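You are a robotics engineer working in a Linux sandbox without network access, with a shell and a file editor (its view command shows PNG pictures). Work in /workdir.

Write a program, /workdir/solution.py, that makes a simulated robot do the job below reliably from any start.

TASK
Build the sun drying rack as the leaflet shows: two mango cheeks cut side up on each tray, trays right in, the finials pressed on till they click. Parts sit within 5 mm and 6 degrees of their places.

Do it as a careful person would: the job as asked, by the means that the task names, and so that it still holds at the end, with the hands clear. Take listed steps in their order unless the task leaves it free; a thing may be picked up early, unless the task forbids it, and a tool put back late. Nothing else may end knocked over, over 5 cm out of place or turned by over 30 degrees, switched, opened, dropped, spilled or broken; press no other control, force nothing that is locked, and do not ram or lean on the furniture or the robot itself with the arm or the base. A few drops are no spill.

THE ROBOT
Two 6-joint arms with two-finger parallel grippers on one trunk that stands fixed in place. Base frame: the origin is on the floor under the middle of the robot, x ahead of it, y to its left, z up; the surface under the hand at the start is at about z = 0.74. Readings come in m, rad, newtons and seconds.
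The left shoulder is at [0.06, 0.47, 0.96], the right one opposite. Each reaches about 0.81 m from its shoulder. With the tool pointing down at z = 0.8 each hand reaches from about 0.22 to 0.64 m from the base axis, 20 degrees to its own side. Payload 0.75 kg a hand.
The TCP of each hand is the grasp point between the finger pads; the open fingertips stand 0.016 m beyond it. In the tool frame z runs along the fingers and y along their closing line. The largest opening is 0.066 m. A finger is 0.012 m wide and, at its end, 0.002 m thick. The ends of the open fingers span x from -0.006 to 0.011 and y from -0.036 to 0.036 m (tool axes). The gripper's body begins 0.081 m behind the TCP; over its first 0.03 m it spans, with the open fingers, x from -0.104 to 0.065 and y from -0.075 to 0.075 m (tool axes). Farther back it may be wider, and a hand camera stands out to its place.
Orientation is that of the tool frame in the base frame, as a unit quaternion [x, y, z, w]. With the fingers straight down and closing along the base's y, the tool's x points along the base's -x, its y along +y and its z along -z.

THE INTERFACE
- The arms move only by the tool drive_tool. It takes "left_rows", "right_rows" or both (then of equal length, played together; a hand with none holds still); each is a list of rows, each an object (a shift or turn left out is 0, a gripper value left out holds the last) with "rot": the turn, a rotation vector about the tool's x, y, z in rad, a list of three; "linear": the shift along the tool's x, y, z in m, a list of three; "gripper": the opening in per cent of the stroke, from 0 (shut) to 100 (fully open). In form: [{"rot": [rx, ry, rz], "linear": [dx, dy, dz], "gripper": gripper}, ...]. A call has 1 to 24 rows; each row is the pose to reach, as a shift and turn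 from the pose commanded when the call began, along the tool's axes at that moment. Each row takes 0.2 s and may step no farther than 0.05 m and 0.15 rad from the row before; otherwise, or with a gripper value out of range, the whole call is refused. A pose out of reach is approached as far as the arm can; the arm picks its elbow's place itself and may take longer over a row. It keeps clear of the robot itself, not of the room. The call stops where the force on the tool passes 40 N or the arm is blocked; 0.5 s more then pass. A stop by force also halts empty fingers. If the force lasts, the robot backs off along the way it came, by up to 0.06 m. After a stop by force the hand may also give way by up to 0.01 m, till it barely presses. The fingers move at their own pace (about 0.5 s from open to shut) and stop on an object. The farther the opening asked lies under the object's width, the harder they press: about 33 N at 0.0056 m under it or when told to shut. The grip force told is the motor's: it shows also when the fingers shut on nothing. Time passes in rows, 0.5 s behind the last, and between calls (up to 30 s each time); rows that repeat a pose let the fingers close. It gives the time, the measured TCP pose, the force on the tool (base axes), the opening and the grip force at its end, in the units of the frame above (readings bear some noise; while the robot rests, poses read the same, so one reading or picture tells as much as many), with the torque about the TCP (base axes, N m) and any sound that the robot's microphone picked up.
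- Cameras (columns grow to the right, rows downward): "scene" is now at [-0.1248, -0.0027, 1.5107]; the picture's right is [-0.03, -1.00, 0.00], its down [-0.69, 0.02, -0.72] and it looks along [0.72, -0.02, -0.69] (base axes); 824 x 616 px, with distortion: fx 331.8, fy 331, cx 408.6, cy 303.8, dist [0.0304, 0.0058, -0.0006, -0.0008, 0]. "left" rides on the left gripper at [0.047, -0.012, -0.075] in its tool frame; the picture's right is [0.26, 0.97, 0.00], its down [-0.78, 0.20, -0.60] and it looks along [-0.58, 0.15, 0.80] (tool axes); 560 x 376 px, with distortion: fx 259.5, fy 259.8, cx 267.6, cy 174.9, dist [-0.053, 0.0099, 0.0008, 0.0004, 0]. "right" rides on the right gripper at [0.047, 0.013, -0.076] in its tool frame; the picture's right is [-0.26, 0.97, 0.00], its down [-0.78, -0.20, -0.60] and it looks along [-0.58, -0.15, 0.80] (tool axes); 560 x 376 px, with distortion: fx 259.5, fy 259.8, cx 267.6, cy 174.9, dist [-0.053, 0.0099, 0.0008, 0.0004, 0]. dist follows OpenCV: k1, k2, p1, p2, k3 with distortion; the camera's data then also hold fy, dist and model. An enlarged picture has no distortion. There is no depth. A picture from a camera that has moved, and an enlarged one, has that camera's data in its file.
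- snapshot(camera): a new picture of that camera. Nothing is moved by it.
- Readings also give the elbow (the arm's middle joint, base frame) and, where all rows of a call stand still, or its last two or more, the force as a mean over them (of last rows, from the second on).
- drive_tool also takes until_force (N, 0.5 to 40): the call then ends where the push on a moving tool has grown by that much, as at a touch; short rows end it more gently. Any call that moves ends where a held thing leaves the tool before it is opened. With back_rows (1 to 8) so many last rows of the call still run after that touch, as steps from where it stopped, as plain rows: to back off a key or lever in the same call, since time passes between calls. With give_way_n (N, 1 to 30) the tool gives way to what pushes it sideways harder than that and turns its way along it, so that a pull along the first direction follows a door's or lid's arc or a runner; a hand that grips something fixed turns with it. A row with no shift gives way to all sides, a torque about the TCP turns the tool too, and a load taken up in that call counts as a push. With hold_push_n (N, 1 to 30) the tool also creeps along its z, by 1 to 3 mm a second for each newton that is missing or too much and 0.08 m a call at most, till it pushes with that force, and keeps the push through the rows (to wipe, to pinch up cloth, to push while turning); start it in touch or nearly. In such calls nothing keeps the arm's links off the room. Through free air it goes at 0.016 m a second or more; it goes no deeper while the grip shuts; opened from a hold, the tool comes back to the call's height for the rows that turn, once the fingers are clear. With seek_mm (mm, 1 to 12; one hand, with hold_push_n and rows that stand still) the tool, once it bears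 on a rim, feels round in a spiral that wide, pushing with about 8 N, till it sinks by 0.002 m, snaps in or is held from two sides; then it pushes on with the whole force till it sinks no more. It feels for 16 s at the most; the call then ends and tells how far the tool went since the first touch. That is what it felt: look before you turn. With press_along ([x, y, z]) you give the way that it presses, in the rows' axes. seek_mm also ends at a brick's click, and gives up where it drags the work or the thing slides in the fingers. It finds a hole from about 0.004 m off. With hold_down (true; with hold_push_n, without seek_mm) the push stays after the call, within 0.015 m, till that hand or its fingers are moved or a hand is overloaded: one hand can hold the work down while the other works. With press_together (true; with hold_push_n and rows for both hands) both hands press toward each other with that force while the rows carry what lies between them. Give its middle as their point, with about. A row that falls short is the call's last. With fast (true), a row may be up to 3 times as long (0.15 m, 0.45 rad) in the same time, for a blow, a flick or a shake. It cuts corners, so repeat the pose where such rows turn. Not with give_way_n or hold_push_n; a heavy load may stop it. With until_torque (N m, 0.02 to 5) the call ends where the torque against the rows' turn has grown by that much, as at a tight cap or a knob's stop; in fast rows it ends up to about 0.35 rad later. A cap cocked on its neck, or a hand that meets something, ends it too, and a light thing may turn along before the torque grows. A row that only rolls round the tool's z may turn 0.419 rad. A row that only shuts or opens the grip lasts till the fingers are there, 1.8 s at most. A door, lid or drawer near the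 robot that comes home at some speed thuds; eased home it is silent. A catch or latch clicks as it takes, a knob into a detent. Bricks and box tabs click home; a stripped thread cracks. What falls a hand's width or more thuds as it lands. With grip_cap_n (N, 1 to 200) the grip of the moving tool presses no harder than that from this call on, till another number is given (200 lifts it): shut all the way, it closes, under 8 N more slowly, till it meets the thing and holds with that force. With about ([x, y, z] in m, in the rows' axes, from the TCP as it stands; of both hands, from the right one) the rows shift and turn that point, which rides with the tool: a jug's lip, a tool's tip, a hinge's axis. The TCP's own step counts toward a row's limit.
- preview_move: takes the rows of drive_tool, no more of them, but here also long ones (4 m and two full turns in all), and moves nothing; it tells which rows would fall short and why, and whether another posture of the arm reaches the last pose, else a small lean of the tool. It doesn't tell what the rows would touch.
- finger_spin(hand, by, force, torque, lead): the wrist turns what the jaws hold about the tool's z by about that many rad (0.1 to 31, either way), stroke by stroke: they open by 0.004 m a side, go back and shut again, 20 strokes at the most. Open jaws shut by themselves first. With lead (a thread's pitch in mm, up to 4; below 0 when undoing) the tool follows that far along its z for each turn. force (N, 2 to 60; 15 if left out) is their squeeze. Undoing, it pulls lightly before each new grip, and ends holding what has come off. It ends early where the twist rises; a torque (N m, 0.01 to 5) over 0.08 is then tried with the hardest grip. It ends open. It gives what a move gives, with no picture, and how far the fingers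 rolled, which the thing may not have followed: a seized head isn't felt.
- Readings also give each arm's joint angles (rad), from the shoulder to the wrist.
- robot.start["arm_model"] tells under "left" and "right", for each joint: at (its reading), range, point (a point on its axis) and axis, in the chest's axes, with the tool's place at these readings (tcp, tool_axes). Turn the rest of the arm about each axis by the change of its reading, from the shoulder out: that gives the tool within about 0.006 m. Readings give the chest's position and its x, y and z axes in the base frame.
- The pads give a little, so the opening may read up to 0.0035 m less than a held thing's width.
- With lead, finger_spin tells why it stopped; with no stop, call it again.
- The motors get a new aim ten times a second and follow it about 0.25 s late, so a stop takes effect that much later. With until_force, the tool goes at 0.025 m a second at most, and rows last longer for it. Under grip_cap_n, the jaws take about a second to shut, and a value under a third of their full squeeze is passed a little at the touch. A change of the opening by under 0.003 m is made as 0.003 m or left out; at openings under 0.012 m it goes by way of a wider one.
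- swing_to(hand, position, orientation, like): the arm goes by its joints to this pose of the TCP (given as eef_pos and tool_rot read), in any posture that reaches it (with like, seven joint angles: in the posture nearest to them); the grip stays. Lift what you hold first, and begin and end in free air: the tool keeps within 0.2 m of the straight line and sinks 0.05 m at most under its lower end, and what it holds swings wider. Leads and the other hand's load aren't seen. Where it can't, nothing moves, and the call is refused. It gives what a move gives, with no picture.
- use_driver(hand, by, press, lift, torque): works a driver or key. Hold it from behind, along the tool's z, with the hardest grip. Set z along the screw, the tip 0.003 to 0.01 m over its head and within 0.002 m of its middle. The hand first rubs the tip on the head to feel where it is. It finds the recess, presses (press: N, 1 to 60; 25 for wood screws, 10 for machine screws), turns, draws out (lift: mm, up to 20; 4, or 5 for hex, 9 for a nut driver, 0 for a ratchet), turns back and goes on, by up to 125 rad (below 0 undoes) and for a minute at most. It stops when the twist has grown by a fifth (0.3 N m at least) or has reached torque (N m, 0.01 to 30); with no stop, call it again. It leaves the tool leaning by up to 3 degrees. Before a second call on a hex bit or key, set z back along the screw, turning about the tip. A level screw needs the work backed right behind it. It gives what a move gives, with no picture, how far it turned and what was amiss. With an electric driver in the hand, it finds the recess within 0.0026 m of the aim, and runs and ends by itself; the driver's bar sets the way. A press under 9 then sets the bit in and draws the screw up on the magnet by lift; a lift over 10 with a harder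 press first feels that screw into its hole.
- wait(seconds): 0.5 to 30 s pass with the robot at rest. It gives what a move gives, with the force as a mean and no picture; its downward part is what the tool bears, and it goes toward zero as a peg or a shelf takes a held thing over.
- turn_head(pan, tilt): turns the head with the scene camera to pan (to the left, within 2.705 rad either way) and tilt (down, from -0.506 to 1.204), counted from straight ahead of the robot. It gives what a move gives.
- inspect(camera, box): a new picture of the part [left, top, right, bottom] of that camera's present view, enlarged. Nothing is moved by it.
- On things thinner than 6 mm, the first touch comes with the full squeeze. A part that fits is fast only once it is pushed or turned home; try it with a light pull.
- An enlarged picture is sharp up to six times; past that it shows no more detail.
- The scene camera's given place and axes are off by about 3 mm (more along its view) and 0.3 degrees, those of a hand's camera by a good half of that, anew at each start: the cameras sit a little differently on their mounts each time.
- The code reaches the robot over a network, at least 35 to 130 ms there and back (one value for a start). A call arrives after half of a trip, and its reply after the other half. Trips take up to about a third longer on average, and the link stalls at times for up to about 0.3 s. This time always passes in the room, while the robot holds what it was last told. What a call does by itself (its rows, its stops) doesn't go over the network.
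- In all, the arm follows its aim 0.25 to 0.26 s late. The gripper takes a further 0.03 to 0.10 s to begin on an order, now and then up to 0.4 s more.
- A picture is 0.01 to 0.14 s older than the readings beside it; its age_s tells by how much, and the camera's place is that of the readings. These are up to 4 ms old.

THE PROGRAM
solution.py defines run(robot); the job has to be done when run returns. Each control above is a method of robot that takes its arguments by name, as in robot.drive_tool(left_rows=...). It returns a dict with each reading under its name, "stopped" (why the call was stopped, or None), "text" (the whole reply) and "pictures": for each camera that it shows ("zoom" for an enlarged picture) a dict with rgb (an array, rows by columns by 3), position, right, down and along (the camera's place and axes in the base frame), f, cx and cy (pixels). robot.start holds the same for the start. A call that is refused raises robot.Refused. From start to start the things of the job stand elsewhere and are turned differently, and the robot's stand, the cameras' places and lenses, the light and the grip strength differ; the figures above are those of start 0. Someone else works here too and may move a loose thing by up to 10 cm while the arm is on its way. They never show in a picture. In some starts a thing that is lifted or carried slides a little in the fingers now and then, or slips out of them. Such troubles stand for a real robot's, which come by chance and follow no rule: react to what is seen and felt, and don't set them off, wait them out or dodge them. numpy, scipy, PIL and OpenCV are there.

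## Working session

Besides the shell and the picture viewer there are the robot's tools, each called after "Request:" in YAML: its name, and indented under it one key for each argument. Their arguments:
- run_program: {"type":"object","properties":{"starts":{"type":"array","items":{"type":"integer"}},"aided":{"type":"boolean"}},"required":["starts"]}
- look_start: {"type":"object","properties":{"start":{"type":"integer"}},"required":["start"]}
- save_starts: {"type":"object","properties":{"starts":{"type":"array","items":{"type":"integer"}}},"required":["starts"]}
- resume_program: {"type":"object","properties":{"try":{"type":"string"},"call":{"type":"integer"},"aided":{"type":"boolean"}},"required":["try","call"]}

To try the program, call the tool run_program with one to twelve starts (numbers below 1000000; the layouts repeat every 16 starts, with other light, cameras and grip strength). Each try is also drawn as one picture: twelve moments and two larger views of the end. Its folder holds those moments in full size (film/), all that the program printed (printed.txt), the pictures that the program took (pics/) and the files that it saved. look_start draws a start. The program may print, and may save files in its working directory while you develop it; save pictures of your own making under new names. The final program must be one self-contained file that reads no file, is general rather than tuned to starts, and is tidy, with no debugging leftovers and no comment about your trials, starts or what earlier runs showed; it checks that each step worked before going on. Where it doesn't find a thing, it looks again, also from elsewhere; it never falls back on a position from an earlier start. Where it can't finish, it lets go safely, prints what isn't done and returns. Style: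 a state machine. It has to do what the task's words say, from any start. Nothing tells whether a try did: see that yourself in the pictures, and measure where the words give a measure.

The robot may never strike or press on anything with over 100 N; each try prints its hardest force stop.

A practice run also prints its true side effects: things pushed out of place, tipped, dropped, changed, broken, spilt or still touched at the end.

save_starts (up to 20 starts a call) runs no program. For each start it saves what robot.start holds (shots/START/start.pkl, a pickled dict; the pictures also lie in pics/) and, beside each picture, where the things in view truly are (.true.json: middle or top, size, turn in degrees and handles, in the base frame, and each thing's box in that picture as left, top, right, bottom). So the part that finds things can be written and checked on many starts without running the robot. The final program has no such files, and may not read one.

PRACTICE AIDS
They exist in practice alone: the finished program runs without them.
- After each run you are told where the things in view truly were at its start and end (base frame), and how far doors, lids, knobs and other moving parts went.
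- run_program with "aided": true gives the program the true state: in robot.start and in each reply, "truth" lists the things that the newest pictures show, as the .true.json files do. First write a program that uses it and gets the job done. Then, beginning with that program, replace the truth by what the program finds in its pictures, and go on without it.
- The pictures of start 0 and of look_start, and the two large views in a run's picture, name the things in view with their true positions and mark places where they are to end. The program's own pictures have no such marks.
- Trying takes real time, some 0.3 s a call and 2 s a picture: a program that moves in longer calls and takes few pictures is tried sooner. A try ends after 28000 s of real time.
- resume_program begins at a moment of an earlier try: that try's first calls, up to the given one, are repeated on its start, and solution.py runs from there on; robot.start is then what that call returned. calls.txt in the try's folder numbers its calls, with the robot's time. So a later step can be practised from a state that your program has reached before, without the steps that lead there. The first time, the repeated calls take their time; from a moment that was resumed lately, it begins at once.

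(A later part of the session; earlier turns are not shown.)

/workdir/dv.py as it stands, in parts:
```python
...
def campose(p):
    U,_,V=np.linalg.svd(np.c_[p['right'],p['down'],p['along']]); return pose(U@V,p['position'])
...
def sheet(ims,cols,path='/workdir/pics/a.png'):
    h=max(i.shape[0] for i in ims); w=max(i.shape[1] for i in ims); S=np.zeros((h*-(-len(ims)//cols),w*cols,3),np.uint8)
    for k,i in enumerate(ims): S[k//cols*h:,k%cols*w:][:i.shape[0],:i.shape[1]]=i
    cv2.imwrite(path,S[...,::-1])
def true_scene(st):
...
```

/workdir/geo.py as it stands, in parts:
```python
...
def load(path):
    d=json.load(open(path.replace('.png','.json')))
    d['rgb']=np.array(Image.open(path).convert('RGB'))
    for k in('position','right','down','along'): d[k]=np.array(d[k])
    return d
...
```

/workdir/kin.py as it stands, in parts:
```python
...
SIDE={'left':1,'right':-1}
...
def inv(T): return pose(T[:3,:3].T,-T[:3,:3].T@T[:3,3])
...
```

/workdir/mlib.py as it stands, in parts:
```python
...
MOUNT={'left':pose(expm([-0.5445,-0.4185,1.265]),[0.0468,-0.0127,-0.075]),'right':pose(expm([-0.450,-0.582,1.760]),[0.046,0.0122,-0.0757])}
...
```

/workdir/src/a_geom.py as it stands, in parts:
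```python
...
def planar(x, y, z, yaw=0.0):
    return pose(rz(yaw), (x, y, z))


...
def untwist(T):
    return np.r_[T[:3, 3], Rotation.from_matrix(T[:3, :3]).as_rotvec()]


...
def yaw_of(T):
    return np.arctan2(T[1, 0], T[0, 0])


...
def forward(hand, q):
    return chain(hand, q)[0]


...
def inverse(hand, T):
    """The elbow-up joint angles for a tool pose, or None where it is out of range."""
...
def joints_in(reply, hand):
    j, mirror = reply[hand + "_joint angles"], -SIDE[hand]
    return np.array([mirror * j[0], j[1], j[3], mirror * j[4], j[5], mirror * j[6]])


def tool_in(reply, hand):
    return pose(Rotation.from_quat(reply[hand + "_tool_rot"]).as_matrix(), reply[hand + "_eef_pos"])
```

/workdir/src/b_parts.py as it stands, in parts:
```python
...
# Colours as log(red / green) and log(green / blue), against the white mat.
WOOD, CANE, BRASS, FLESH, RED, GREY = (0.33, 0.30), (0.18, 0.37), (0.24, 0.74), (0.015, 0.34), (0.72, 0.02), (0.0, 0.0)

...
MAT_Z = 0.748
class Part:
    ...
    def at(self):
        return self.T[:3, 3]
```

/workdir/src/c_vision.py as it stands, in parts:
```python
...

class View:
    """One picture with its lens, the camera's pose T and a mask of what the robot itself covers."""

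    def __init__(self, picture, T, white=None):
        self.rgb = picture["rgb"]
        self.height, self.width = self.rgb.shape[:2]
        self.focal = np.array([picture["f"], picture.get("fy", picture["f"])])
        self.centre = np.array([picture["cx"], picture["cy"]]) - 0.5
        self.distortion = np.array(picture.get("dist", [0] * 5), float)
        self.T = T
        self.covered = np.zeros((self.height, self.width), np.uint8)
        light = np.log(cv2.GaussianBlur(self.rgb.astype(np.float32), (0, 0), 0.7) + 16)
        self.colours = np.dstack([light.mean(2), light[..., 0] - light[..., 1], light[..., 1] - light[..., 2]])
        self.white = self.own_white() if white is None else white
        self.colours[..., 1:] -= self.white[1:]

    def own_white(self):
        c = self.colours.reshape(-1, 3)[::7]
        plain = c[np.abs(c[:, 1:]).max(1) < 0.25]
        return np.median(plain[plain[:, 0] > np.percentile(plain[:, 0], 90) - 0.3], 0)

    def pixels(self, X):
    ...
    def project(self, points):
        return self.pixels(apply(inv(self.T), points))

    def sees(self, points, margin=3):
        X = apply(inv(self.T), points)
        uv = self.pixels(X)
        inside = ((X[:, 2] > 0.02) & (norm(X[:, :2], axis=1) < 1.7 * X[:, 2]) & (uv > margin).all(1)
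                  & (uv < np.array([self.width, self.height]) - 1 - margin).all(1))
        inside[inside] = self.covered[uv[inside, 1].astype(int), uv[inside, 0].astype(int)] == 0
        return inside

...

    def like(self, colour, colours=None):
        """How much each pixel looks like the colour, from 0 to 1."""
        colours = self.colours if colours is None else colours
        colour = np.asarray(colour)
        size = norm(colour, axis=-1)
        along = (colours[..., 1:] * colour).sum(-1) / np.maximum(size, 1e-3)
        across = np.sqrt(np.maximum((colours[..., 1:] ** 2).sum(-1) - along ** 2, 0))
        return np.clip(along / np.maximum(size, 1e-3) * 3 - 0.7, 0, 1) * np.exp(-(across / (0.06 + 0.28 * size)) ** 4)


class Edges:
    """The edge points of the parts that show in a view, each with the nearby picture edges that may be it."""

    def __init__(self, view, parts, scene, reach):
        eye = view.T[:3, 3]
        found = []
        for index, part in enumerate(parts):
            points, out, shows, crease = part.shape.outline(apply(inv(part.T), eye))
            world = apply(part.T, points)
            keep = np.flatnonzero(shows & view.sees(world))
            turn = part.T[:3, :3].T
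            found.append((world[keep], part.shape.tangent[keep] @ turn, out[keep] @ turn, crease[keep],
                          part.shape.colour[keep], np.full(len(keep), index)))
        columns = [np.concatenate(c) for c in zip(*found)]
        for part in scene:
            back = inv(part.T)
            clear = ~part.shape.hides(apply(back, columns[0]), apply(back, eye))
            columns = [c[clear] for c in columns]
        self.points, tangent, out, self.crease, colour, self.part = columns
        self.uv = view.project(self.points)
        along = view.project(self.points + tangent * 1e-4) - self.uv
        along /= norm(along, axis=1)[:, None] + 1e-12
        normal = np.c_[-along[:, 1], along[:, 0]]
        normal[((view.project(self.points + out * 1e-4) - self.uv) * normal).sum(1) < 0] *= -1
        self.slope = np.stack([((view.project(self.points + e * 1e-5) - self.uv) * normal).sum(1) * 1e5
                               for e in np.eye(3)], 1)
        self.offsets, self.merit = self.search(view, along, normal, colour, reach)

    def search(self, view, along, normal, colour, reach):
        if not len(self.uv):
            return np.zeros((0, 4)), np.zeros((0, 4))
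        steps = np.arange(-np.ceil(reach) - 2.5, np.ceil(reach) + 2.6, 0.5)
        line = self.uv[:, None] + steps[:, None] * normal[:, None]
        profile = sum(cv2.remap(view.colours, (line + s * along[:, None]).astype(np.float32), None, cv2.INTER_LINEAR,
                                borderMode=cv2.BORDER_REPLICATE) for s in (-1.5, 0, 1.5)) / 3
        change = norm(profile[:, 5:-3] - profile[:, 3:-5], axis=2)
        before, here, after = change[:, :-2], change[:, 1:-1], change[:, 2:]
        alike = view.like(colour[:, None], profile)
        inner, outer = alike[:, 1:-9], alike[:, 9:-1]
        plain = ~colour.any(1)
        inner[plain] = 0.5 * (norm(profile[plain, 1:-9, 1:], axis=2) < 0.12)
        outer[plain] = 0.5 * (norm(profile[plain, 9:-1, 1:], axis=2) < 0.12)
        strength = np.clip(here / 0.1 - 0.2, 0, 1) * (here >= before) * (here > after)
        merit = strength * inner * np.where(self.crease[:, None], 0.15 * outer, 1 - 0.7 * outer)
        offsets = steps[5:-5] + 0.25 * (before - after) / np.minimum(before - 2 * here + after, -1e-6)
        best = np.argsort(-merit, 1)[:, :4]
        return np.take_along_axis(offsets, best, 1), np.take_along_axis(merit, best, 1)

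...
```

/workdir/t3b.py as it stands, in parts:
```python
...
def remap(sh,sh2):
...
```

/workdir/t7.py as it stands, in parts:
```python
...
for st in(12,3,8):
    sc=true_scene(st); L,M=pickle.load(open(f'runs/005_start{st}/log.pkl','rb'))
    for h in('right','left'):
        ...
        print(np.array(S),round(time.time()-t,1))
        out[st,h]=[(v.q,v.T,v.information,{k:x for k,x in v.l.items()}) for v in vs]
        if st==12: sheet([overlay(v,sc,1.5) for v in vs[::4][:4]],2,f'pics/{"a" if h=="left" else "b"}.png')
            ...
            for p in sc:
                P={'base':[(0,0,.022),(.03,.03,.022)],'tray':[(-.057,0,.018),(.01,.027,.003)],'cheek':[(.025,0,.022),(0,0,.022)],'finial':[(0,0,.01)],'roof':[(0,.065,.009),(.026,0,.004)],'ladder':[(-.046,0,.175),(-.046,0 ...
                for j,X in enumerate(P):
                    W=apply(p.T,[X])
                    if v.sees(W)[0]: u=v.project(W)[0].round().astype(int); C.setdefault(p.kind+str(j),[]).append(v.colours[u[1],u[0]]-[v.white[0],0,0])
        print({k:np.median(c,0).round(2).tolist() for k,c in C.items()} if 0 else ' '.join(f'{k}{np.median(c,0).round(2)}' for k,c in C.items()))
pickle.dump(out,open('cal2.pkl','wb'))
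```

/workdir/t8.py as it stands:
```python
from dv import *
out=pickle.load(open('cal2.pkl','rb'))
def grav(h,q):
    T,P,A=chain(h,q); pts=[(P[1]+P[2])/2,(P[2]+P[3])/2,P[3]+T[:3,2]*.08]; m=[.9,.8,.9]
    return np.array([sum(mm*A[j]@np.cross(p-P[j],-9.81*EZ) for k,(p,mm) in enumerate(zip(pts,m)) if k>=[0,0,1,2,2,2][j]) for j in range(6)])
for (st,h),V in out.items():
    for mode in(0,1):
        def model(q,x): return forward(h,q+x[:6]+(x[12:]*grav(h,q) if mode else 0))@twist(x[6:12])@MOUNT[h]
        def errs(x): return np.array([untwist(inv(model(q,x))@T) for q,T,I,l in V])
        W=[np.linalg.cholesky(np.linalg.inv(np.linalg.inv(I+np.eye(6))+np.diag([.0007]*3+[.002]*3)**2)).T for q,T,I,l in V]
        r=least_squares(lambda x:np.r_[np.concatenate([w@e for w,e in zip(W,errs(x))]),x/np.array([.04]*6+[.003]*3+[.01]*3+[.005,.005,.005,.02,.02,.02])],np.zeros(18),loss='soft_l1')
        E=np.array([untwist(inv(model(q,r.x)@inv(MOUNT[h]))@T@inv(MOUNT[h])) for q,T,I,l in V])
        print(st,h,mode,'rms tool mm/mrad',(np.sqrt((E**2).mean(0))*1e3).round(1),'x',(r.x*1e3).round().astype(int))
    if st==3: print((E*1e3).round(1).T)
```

View /workdir/pics/a.png

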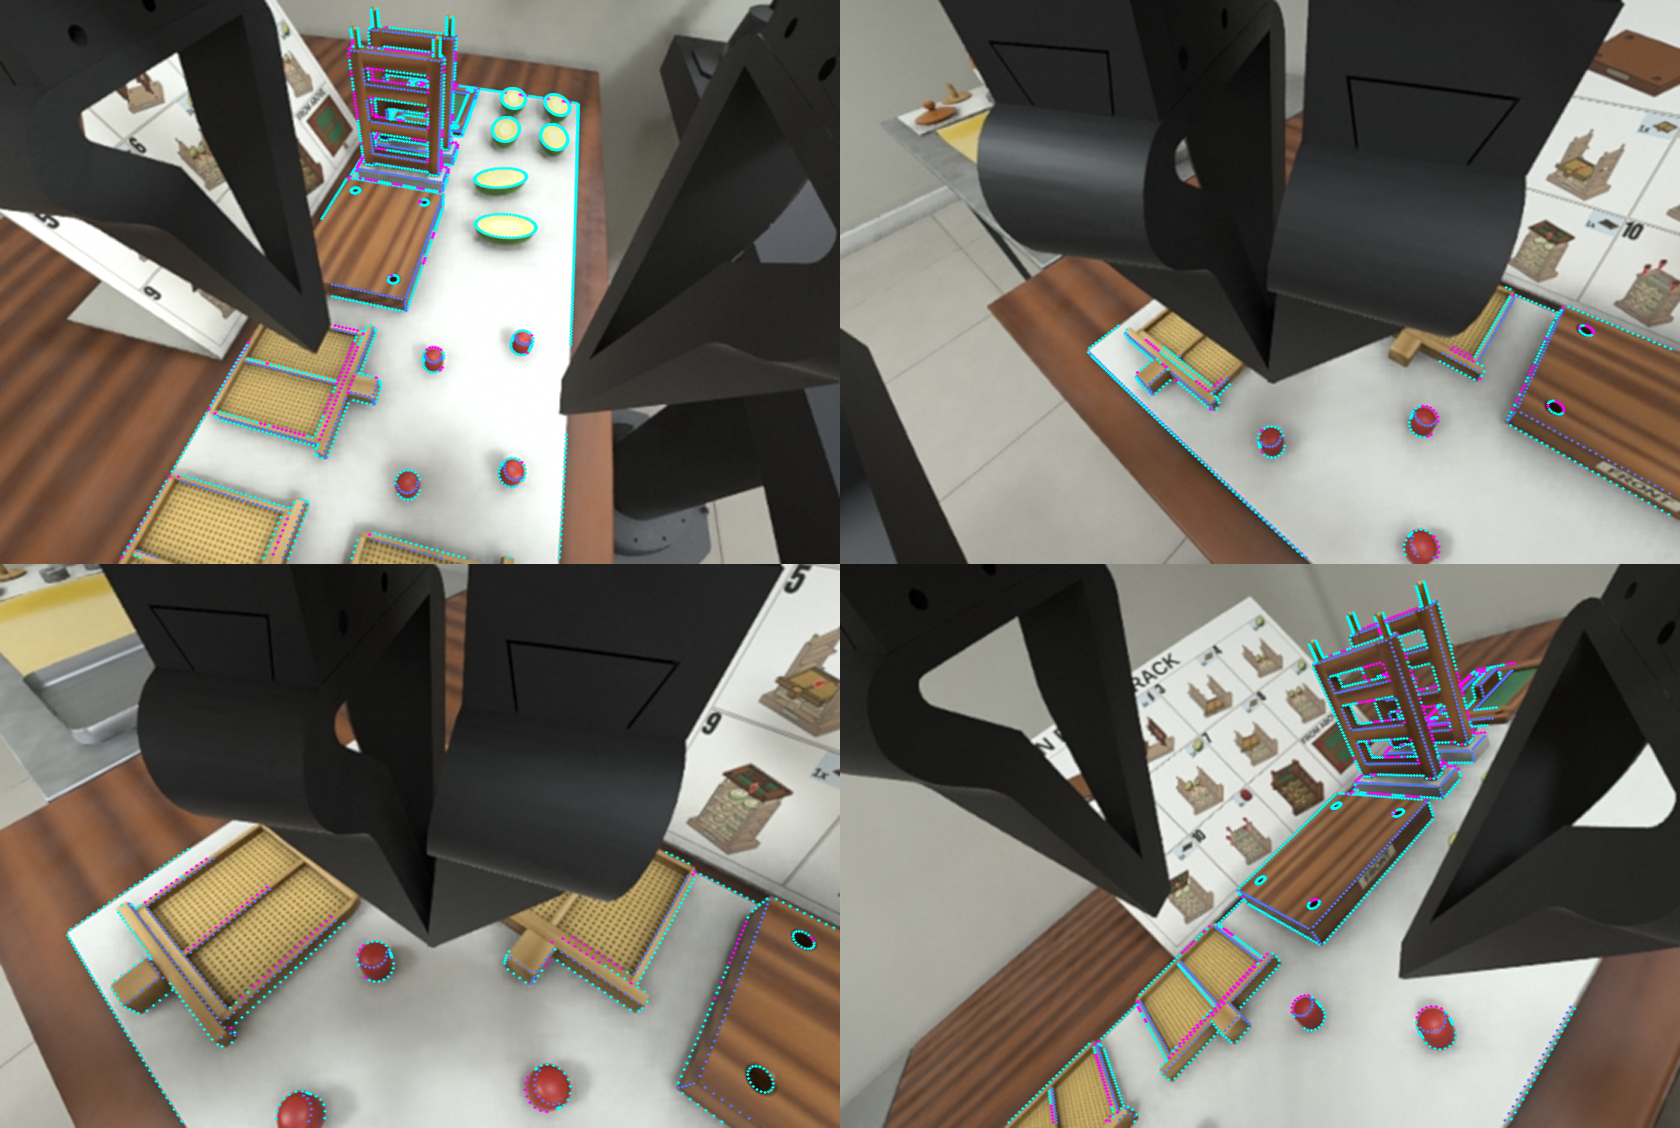

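```bash
cd /workdir && cat > t9.py <<'E'
from dv import *
exec(open('t8.py').read().split('for (st,h)')[0].split("'rb'))")[1])
for st in(12,3,8):
    L,M=pickle.load(open(f'runs/005_start{st}/log.pkl','rb'))
    for h in SIDE:
        d=[];e=[]
        for l in L:
            if l['cam']==h:
                a=forward(h,joints_in(l['read'],h)); b=tool_in(l['read'],h); c=campose(l['pic'])@inv(MOUNT[h])
                d.append(np.r_[untwist(inv(b)@a),untwist(inv(b)@c),untwist(inv(a)@c)])
        if st==12: print(h,'joints-eef | cam-eef | cam-joints std',(np.std(d,0)*1e3).round(2),'mean',(np.mean(d,0)*1e3).round(1))
        m=[(inverse(h,T),joints_in(r,h)) for hh,T,r in M if hh==h]
        m=[x for x in m if x[0] is not None]
        Q=np.array([x[0] for x in m]); E=np.array([x[1]-x[0] for x in m])[1:]; dQ=np.diff(Q,axis=0); G=np.array([grav(h,q) for q in Q])[1:]
        s=''
        for j in range(6):
            for sg in(1,-1):
                k=dQ[:,j]*sg>.05
                s+=f' {E[k,j].mean()*1e3:5.1f}({E[k,j].std()*1e3:3.1f})'
            s+=' |'
        print(st,h[0],s)
        if st==3 and h=='left':
            for j in(1,2,4): print(j,[(round(G[i,j],1),int(np.sign(dQ[i,j])),round(E[i,j]*1e3)) for i in np.argsort(G[:,j]) if abs(dQ[i,j])>.05])
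print(M[3][2]['text'])
E
python3 t9.py | sed 's/np.float64//g'; cat runs/005_start3/calls.txt | sed -n 1,12p
```

```text
left joints-eef | cam-eef | cam-joints std [0.35 0.34 0.26 1.02 1.54 0.94 0.29 0.39 0.22 0.68 1.06 0.8  0.33 0.34 0.32 0.81 1.28 0.85] mean [-0.1 -0.   0.4 -0.2  1.1  1.2 -0.2  0.  -0.1 -0.4  0.4 -0.1 -0.   0.1 -0.6 -0.3 -0.7 -1.2]
12 l    0.9(6.6)   2.1(1.7) |  -8.0(3.2)  22.6(7.6) |  -8.8(2.4)   3.7(4.8) |  -7.1(5.4)   3.3(9.9) |  -1.3(2.4)   5.4(4.3) |  -4.2(7.5)   9.7(5.4) |
right joints-eef | cam-eef | cam-joints std [0.37 0.33 0.31 1.06 1.44 1.17 0.28 0.8  0.34 0.79 1.23 0.9  0.33 0.64 0.47 0.62 1.31 0.79] mean [-0.1  0.2  0.3 -0.2  0.6 -0.5  0.1 -0.2  0.2  0.5 -0.1  0.1  0.3 -0.4 -0.1  0.7 -0.7  0.6]
12 r   -2.5(2.0)   1.3(2.2) |  -7.7(1.7)  21.5(9.3) |  -9.7(2.3)   6.7(2.6) |  -2.3(4.2)   3.7(5.1) |  -1.2(2.4)   5.5(2.4) |  -5.1(5.1)   3.2(3.1) |
3 l   -1.9(3.2)   3.9(3.0) | -13.1(2.8)  17.1(4.9) |  -6.4(2.3)   8.2(4.3) | -10.1(8.1)  -6.6(7.3) |  -2.0(3.2)   8.8(3.0) |   2.2(8.0)   8.1(8.6) |
1 [((2.7), -1, 13), ((3.0), -1, 10), ((4.4), -1, 12), ((4.4), -1, 19), ((4.6), -1, 17), ((4.6), -1, 16), ((5.2), -1, 15), ((5.2), -1, 23), ((5.6), -1, 16), ((6.1), -1, 22), ((7.0), 1, -11), ((7.2), -1, 27), ((7.3), 1, -11), ((7.7), 1, -14), ((8.3), 1, -12), ((8.5), 1, -18), ((8.5), 1, -14), ((8.8), 1, -12), ((9.2), 1, -17), ((9.3), 1, -8)]
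2 [((2.0), 1, -7), ((2.1), 1, -4), ((3.0), 1, -3), ((3.0), 1, -9), ((3.1), 1, -9), ((3.3), -1, 4), ((3.4), -1, 6), ((3.5), -1, 11), ((3.6), 1, -8), ((3.7), 1, -9), ((3.7), -1, 6), ((3.7), -1, 4), ((3.7), 1, -6), ((3.8), -1, 3), ((3.8), -1, 11), ((3.8), -1, 11), ((3.8), -1, 16), ((3.8), -1, 15), ((3.8), 1, -3), ((3.9), -1, 4), ((4.0), -1, 8)]
4 [((-0.4), -1, 9), ((-0.4), -1, 13), ((-0.1), -1, 14), ((-0.0), 1, -1), ((0.0), 1, -5), ((0.0), -1, 10), ((0.1), 1, 5), ((0.1), 1, -4), ((0.1), 1, -5), ((0.1), -1, 6), ((0.2), 1, -6), ((0.2), 1, 0), ((0.2), -1, 3), ((0.2), 1, -1), ((0.3), 1, -2), ((0.3), -1, 10), ((0.3), -1, 8), ((0.3), -1, 8), ((0.4), -1, 7)]
3 r   -2.5(1.8)   1.9(2.2) |  -2.8(2.9)  21.6(7.6) |  -7.9(3.6)   5.1(4.9) |  -6.3(3.7)   2.4(4.9) |  -1.0(4.0)   6.2(3.9) |  -9.0(5.9)   4.0(3.9) |
8 l   -1.5(3.2)   2.4(1.2) |  -8.0(3.5)  19.5(8.6) |  -8.2(2.5)   3.4(5.5) |  -3.1(2.9)  -1.8(7.9) |   0.2(4.6)   9.3(4.3) |  -0.3(6.2)   5.1(3.5) |
8 r   -2.0(1.6)   2.1(2.3) |  -7.4(3.2)  22.1(6.0) |  -7.3(3.0)   3.7(4.3) |  -1.5(6.4)   5.0(6.8) |  -2.7(5.0)   6.8(1.4) |  -3.5(5.8)   3.5(3.5) |
t: 11.3
left_eef_pos: [0.3021, 0.4201, 1.0773]
left_tool_rot: [0.258, 0.966, -0.007, 0.0]
left_wrist_force: [5.1, -1.9, 1.3]
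left_mean force: [5.03, -1.46, 1.25]
left_torque: [-0.01, -0.18, 0.01]
left_opening: 0.0659
left_gripper_force: 0.0
left_joint angles: [0.192, -0.368, 0.0, 1.887, 0.014, 1.623, -0.33]
left_elbow: [0.009, 0.4801, 1.261]
right_eef_pos: [0.387, -0.1432, 1.0023]
right_tool_rot: [-0.377, 0.925, -0.027, -0.04]
right_wrist_force: [1.9, 1.9, -4.0]
right_mean force: [2.99, 3.25, -2.51]
right_torque: [0.15, -0.21, 0.0]
right_opening: 0.0659
right_gripper_force: 0.2
right_joint angles: [0.792, 0.44, 0.0, 1.148, -0.017, 1.649, 0.017]
right_elbow: [0.1872, -0.3409, 1.2059]
right joints allow a turn about the tool's z of: [2.967, -2.967]
chest position: [-0.0, -0.0, 0.9601]
chest axes: [[1.0, 0.0, 0.0], [0.0, 1.0, 0.0], [0.0, 0.0, 1.0]]
1 1.6 s drive_tool
2 4.6 s drive_tool
3 7.5 s drive_tool
4 7.6 s snapshot
5 11.3 s drive_tool
6 11.4 s snapshot
7 14.0 s drive_tool
8 14.2 s snapshot
9 18.6 s drive_tool
10 18.7 s snapshot
11 21.4 s drive_tool
12 21.5 s snapshot
```

```bash
cd /workdir && python3 - <<'E'
s=open('src/c_vision.py').read()
s=s.replace("""        light = np.log(cv2.GaussianBlur(self.rgb.astype(np.float32), (0, 0), 0.7) + 16)
        self.colours = np.dstack([light.mean(2), light[..., 0] - light[..., 1], light[..., 1] - light[..., 2]])
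        self.white = self.own_white() if white is None else white
        self.colours[..., 1:] -= self.white[1:]

    def own_white(self):
        c = self.colours.reshape(-1, 3)[::7]
        plain = c[np.abs(c[:, 1:]).max(1) < 0.25]
        return np.median(plain[plain[:, 0] > np.percentile(plain[:, 0], 90) - 0.3], 0)
""","""        self.light = cv2.GaussianBlur(self.rgb.astype(np.float32), (0, 0), 0.7) + 16
        self.white = np.zeros(3)
        self.white = self.own_white() if white is None else white

    def colours(self, light=None):
        \"\"\"Brightness, red over green and green over blue, as logarithms against the mat's white.\"\"\"
        c = np.log(self.light if light is None else light)
        return np.stack([c.mean(-1), c[..., 0] - c[..., 1], c[..., 1] - c[..., 2]], -1) - self.white

    def own_white(self):
        c = self.colours().reshape(-1, 3)[::7]
        plain = c[np.abs(c[:, 1:]).max(1) < 0.25]
        return np.median(plain[plain[:, 0] > np.percentile(plain[:, 0], 90) - 0.3], 0)
""")
a=s.index("    def like(self, colour"); b=s.index("class Edges")
s=s[:a].rstrip()+'''


def like(colour, colours):
    """How much each pixel looks like the colour, from 0 to 1."""
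    colour = np.asarray(colour)
    size = np.maximum(norm(colour, axis=-1), 1e-3)
    along = (colours[..., 1:] * colour).sum(-1) / size
    across = np.sqrt(np.maximum((colours[..., 1:] ** 2).sum(-1) - along ** 2, 0))
    return np.clip(along / size * 3 - 0.7, 0, 1) * np.exp(-(across / (0.06 + 0.28 * size)) ** 4)


'''+s[b:]
s=s.replace("""        profile = sum(cv2.remap(view.colours, (line + s * along[:, None]).astype(np.float32), None, cv2.INTER_LINEAR,
                                borderMode=cv2.BORDER_REPLICATE) for s in (-1.5, 0, 1.5)) / 3
        change = norm(profile[:, 5:-3] - profile[:, 3:-5], axis=2)
        before, here, after = change[:, :-2], change[:, 1:-1], change[:, 2:]
        alike = view.like(colour[:, None], profile)
""","""        light = sum(cv2.remap(view.light, (line + s * along[:, None]).astype(np.float32), None, cv2.INTER_LINEAR,
                              borderMode=cv2.BORDER_REPLICATE) for s in (-1.5, 0, 1.5)) / 3
        profile = view.colours(light)
        change = light[:, 5:-3] - light[:, 3:-5]
        change = np.sqrt(change.mean(2) ** 2 + 4 * change.var(2))
        before, here, after = change[:, :-2], change[:, 1:-1], change[:, 2:]
        alike = like(colour[:, None], profile)
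""")
s=s.replace("strength = np.clip(here / 0.1 - 0.2, 0, 1) * (here >= before) * (here > after)","strength = np.clip(here / light[:, 5:-5].mean(2) / 0.1 - 0.2, 0, 1) * (here >= before) * (here > after)")
s=s.replace("""    found = []
    for kind, colour, z, least, most in (("finial", RED, 0.010, 200, 1300), ("cheek", FLESH, 0.022, 1500, 3600)):
        mask = view.like(colour) > 0.5
        if kind == "cheek":
            mask = ((np.abs(view.colours[..., 1] + 0.01) < 0.085) & (view.colours[..., 2] > 0.13)
                    & (view.colours[..., 0] > view.white[0] - 0.55))
""","""    found, c = [], view.colours()
    red = (c[..., 1] > 0.42) & (c[..., 2] < 0.17)
    flesh = (np.abs(c[..., 1]) < 0.08) & (c[..., 2] > 0.12) & (c[..., 0] > -0.55)
    for kind, mask, z, least, most in (("finial", red, 0.010, 200, 1300), ("cheek", flesh, 0.022, 1500, 3600)):
""")
s+='''def overhead(views, colour, z):
    """A map from above of where the level z has the colour in most views."""
    x, y = np.meshgrid(*(np.arange(n) * MAP_STEP + c for n, c in zip(MAP_SIZE, MAP_CORNER)), indexing="ij")
    points = np.c_[x.ravel(), y.ravel(), np.full(x.size, z)]
    total, count = np.zeros(x.shape), np.zeros(x.shape)
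    for view in views:
        alike = like(colour, view.colours()).astype(np.float32)
        uv = view.project(points).reshape(*x.shape, 2).astype(np.float32)
        rays = view.T[:3, 3] - points
        weight = (view.sees(points) * (rays[:, 2] / norm(rays, axis=1) ** 2) ** 2).reshape(x.shape)
        total += weight * cv2.remap(alike, uv, None, cv2.INTER_LINEAR)
        count += weight
    return ((total + 0.02) / (count + 0.1)).astype(np.float32)


def search(views, kind, most):
    """The likeliest poses of a large part, best first, from its pattern of colour seen from above."""
    colour, z, foot, turns, patches, border = PATTERNS[kind]
    picture = overhead(views, colour, MAT_Z + z)
    u, v = np.meshgrid(*[np.arange(-60, 61) * MAP_STEP * 1000] * 2, indexing="ij")
    scores = []
    for yaw in rad(turns):
        x, y = u * np.cos(yaw) + v * np.sin(yaw), v * np.cos(yaw) - u * np.sin(yaw)
        away = np.min([np.maximum(np.maximum(a - x, x - b), np.maximum(c - y, y - d)) for a, b, c, d in patches], 0)
        inside, around = away < 0, (away > 1) & (away < border)
        scores.append(cv2.filter2D(picture, -1, inside / inside.sum() - around / around.sum()))
    best, which = np.max(scores, 0), np.argmax(scores, 0)
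    found = []
    for _ in range(most):
        i, j = np.unravel_index(best.argmax(), best.shape)
        if best[i, j] > 0.12:
            found.append(planar(*(MAP_CORNER + np.array([i, j]) * MAP_STEP), MAT_Z + foot, rad(turns[which[i, j]])))
        cv2.circle(best, (int(j), int(i)), int(0.045 / MAP_STEP), -1, -1)
    return found


'''
s=s.replace('''

class View:''','''MAP_CORNER, MAP_SIZE, MAP_STEP = np.array([0.24, -0.56]), (250, 520), 0.002
# Colour, its height, the part's foot, the turns to try, the coloured patches and the border round them (mm).
PATTERNS = {
    "base": (WOOD, 0.012, 0.0, np.arange(-6, 7, 2), [(-66, 66, -88, 88)], 14),
    "ladder": (BRASS, 0.176, 0.002, np.arange(-6, 7, 2), [(-50, -42, -4, 4), (42, 50, -4, 4)], 14),
    "roof": (NET, 0.006, 0.0, np.arange(-90, 90, 4), [(-46, -8, -52, 52), (8, 46, -52, 52)], 12),
    "tray": (CANE, 0.008, 0.0, np.arange(-180, 180, 4), [(-37, 69, -57, 57), (-45, -37, -65, 65), (-69, -45, -10, 10)], 14),
}


class View:''',1)
open('src/c_vision.py','w').write(s)
s=open('src/b_parts.py').read()
s=s.replace("WOOD, CANE, BRASS, FLESH, RED, GREY = (0.33, 0.30), (0.18, 0.37), (0.24, 0.74), (0.015, 0.34), (0.72, 0.02), (0.0, 0.0)","WOOD, CANE, BRASS, FLESH = (0.33, 0.30), (0.18, 0.37), (0.24, 0.74), (0.015, 0.34)\nRED, NET, GREY = (0.72, 0.02), (-0.35, 0.2), (0.0, 0.0)")
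open('src/b_parts.py','w').write(s)
s=open('t7.py').read()
s=s.replace("v.colours[u[1],u[0]]-[v.white[0],0,0]","v.colours(v.light[u[1],u[0]])").replace("(.026,0,.004)","(-.026,0,.004)")
s=s.replace("        out[st,h]=","        ALL+=vs[::2]\n        out[st,h]=").replace("    sc=true_scene(st);","    ALL=[]; sc=true_scene(st);")
s=s.replace("pickle.dump(out","""    for k,n in(('base',3),('ladder',3),('roof',2),('tray',4)):
        t=time.time(); F=search(ALL,k,n); print(k,[(T[:2,3].round(3).tolist(),round(np.degrees(yaw_of(T)))) for T in F],round(time.time()-t,1),'true',[p.at[:2].round(3).tolist() for p in sc if p.kind==k])
    sheet([np.repeat((overhead(ALL,c,MAT_Z+z)[::-1,::-1,None]*255).astype(np.uint8),3,2) for c,z,*_ in PATTERNS.values()],2)
pickle.dump(out""")
open('t7.py','w').write(s)
E
python3 t7.py | cut -c1-250 | grep -v '^\['; python3 t8.py | grep ' 0 rms' | cut -c1-100
```

```text
12 right 37 med px 0.66 white [5.341 0.011 0.05 ] [0.057 0.002 0.007]
base0[-0.72  0.33  0.29] base1[-0.78  0.33  0.26] ladder0[-0.9   0.24  0.8 ] ladder1[-0.96  0.33  0.31] cheek0[-0.09  0.02  0.38] cheek1[0.03 0.01 0.18] roof0[-0.7   0.33  0.3 ] roof1[-0.71 -0.43  0.27] finial0[-0.72  0.7   0.02] tray0[-0.44  0.19  0
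12 left 31 med px 0.43 white [ 5.371 -0.012  0.028] [0.07  0.002 0.007]
base0[-0.78  0.32  0.27] base1[-0.8   0.32  0.24] ladder0[-1.08  0.26  0.78] ladder1[-1.04  0.36  0.39] tray0[-0.41  0.2   0.37] tray1[-0.24  0.15  0.41] cheek0[-0.02  0.02  0.33] cheek1[0.07 0.01 0.18] roof0[-0.78  0.32  0.33] roof1[-0.67 -0.38  0.2
base [([0.584, -0.014], 2), ([0.352, 0.462], 0), ([0.54, -0.016], 0)] 0.8 true [[0.571, -0.017]]
ladder [([0.576, -0.216], 0), ([0.484, 0.29], 0), ([0.482, 0.246], 2)] 0.9 true [[0.575, -0.152], [0.575, -0.217]]
roof [([0.578, -0.36], 2), ([0.524, -0.36], 2)] 1.2 true [[0.575, -0.359]]
tray [([0.41, 0.334], 0), ([0.574, 0.168], 0), ([0.574, 0.332], 0), ([0.618, 0.17], -180)] 1.2 true [[0.573, 0.168], [0.573, 0.333], [0.411, 0.333]]
3 right 55 med px 0.24 white [ 5.333 -0.081 -0.005] [0.046 0.002 0.001]
base0[-0.79  0.35  0.3 ] base1[-0.82  0.32  0.27] ladder1[-0.96  0.34  0.33] ladder0[-1.02  0.24  0.86] tray0[-0.47  0.19  0.38] tray1[-0.38  0.15  0.42] cheek1[-0.03  0.01  0.19] cheek0[-0.13  0.02  0.39] roof0[-0.81  0.33  0.33] finial0[-0.67  0.7 
3 left 48 med px 0.22 white [5.424 0.071 0.077] [0.087 0.014 0.006]
cheek0[-0.13  0.01  0.29] cheek1[-0.06  0.01  0.19] roof0[-1.08  0.34  0.35] base0[-0.74  0.34  0.28] roof1[-0.74 -0.23  0.25] base1[-0.75  0.32  0.25] tray1[-0.36  0.15  0.41] finial0[-0.74  0.81  0.04] ladder0[-0.87  0.2   0.61] ladder1[-1.08  0.36
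base [([0.51, -0.066], 0), ([0.568, -0.068], -4), ([0.486, -0.534], 0)] 0.7 true [[0.521, -0.067]]
ladder [([0.534, -0.27], 0), ([0.24, -0.36], 0), ([0.418, -0.21], 0)] 0.8 true [[0.525, -0.202], [0.525, -0.267]]
roof [([0.528, -0.41], 2), ([0.474, -0.41], 2)] 1.1 true [[0.525, -0.409]]
tray [([0.36, 0.282], 0), ([0.522, 0.118], 0), ([0.52, 0.28], 0), ([0.568, 0.118], -180)] 1.3 true [[0.523, 0.118], [0.523, 0.283], [0.361, 0.283]]
8 right 57 med px 0.34 white [5.393 0.022 0.043] [0.081 0.003 0.006]
base0[-0.68  0.33  0.29] ladder0[-0.81  0.24  0.73] ladder1[-0.95  0.33  0.33] cheek0[-0.07  0.02  0.38] cheek1[0.02 0.01 0.19] base1[-0.67  0.33  0.27] tray1[-0.28  0.15  0.4 ] roof0[-0.63  0.34  0.32] roof1[-0.7  -0.43  0.27] tray0[-0.29  0.18  0.3
8 left 40 med px 0.29 white [5.378 0.015 0.029] [0.061 0.002 0.003]
base1[-0.77  0.32  0.24] tray0[-0.4   0.2   0.36] tray1[-0.3   0.15  0.4 ] finial0[-0.68  0.67  0.01] base0[-0.86  0.33  0.28] ladder0[-0.96  0.22  0.73] ladder1[-1.05  0.34  0.35] cheek0[-0.12  0.01  0.32] cheek1[-0.05  0.01  0.18] roof0[-0.9   0.33
base [([0.56, -0.018], -2), ([0.354, 0.466], 0), ([0.618, -0.02], -2)] 0.8 true [[0.571, -0.017]]
ladder [([0.738, 0.074], 0), ([0.46, 0.172], -4), ([0.262, -0.228], 0)] 0.8 true [[0.575, -0.152], [0.575, -0.217]]
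roof [([0.578, -0.358], 2), ([0.524, -0.36], 2)] 1.0 true [[0.575, -0.359]]
tray [([0.41, 0.332], 0), ([0.57, 0.168], 0), ([0.57, 0.332], 0), ([0.616, 0.168], -180)] 1.2 true [[0.572, 0.168], [0.572, 0.333], [0.41, 0.333]]
12 right 0 rms tool mm/mrad [0.9 1.5 1.3 2.5 2.7 2.6] x [  6   0   0  11  -8 -45   2  -2   0   2  -4
12 left 0 rms tool mm/mrad [1.5 1.4 1.3 4.9 2.8 2.9] x [ 16  19 -23 -12  59  53   1   0  -3   2  -1 
3 right 0 rms tool mm/mrad [0.8 0.5 0.5 1.9 3.9 1.8] x [ 13   2   0 -25  -3  19   2  -1   1   3  -1 
3 left 0 rms tool mm/mrad [0.5 0.4 0.4 2.  2.1 0.9] x [-14   1   2  35  -9 -24  -2   1  -2   1   0  
8 right 0 rms tool mm/mrad [0.6 0.9 0.8 2.9 2.7 2.1] x [ 24  -1   8 -49 -26  -2   2   1  -1   8  -2 
8 left 0 rms tool mm/mrad [0.9 1.1 0.7 2.8 2.2 2.2] x [-18  -5  16  37 -37  21  -1  -1   0  -2  -2  
```

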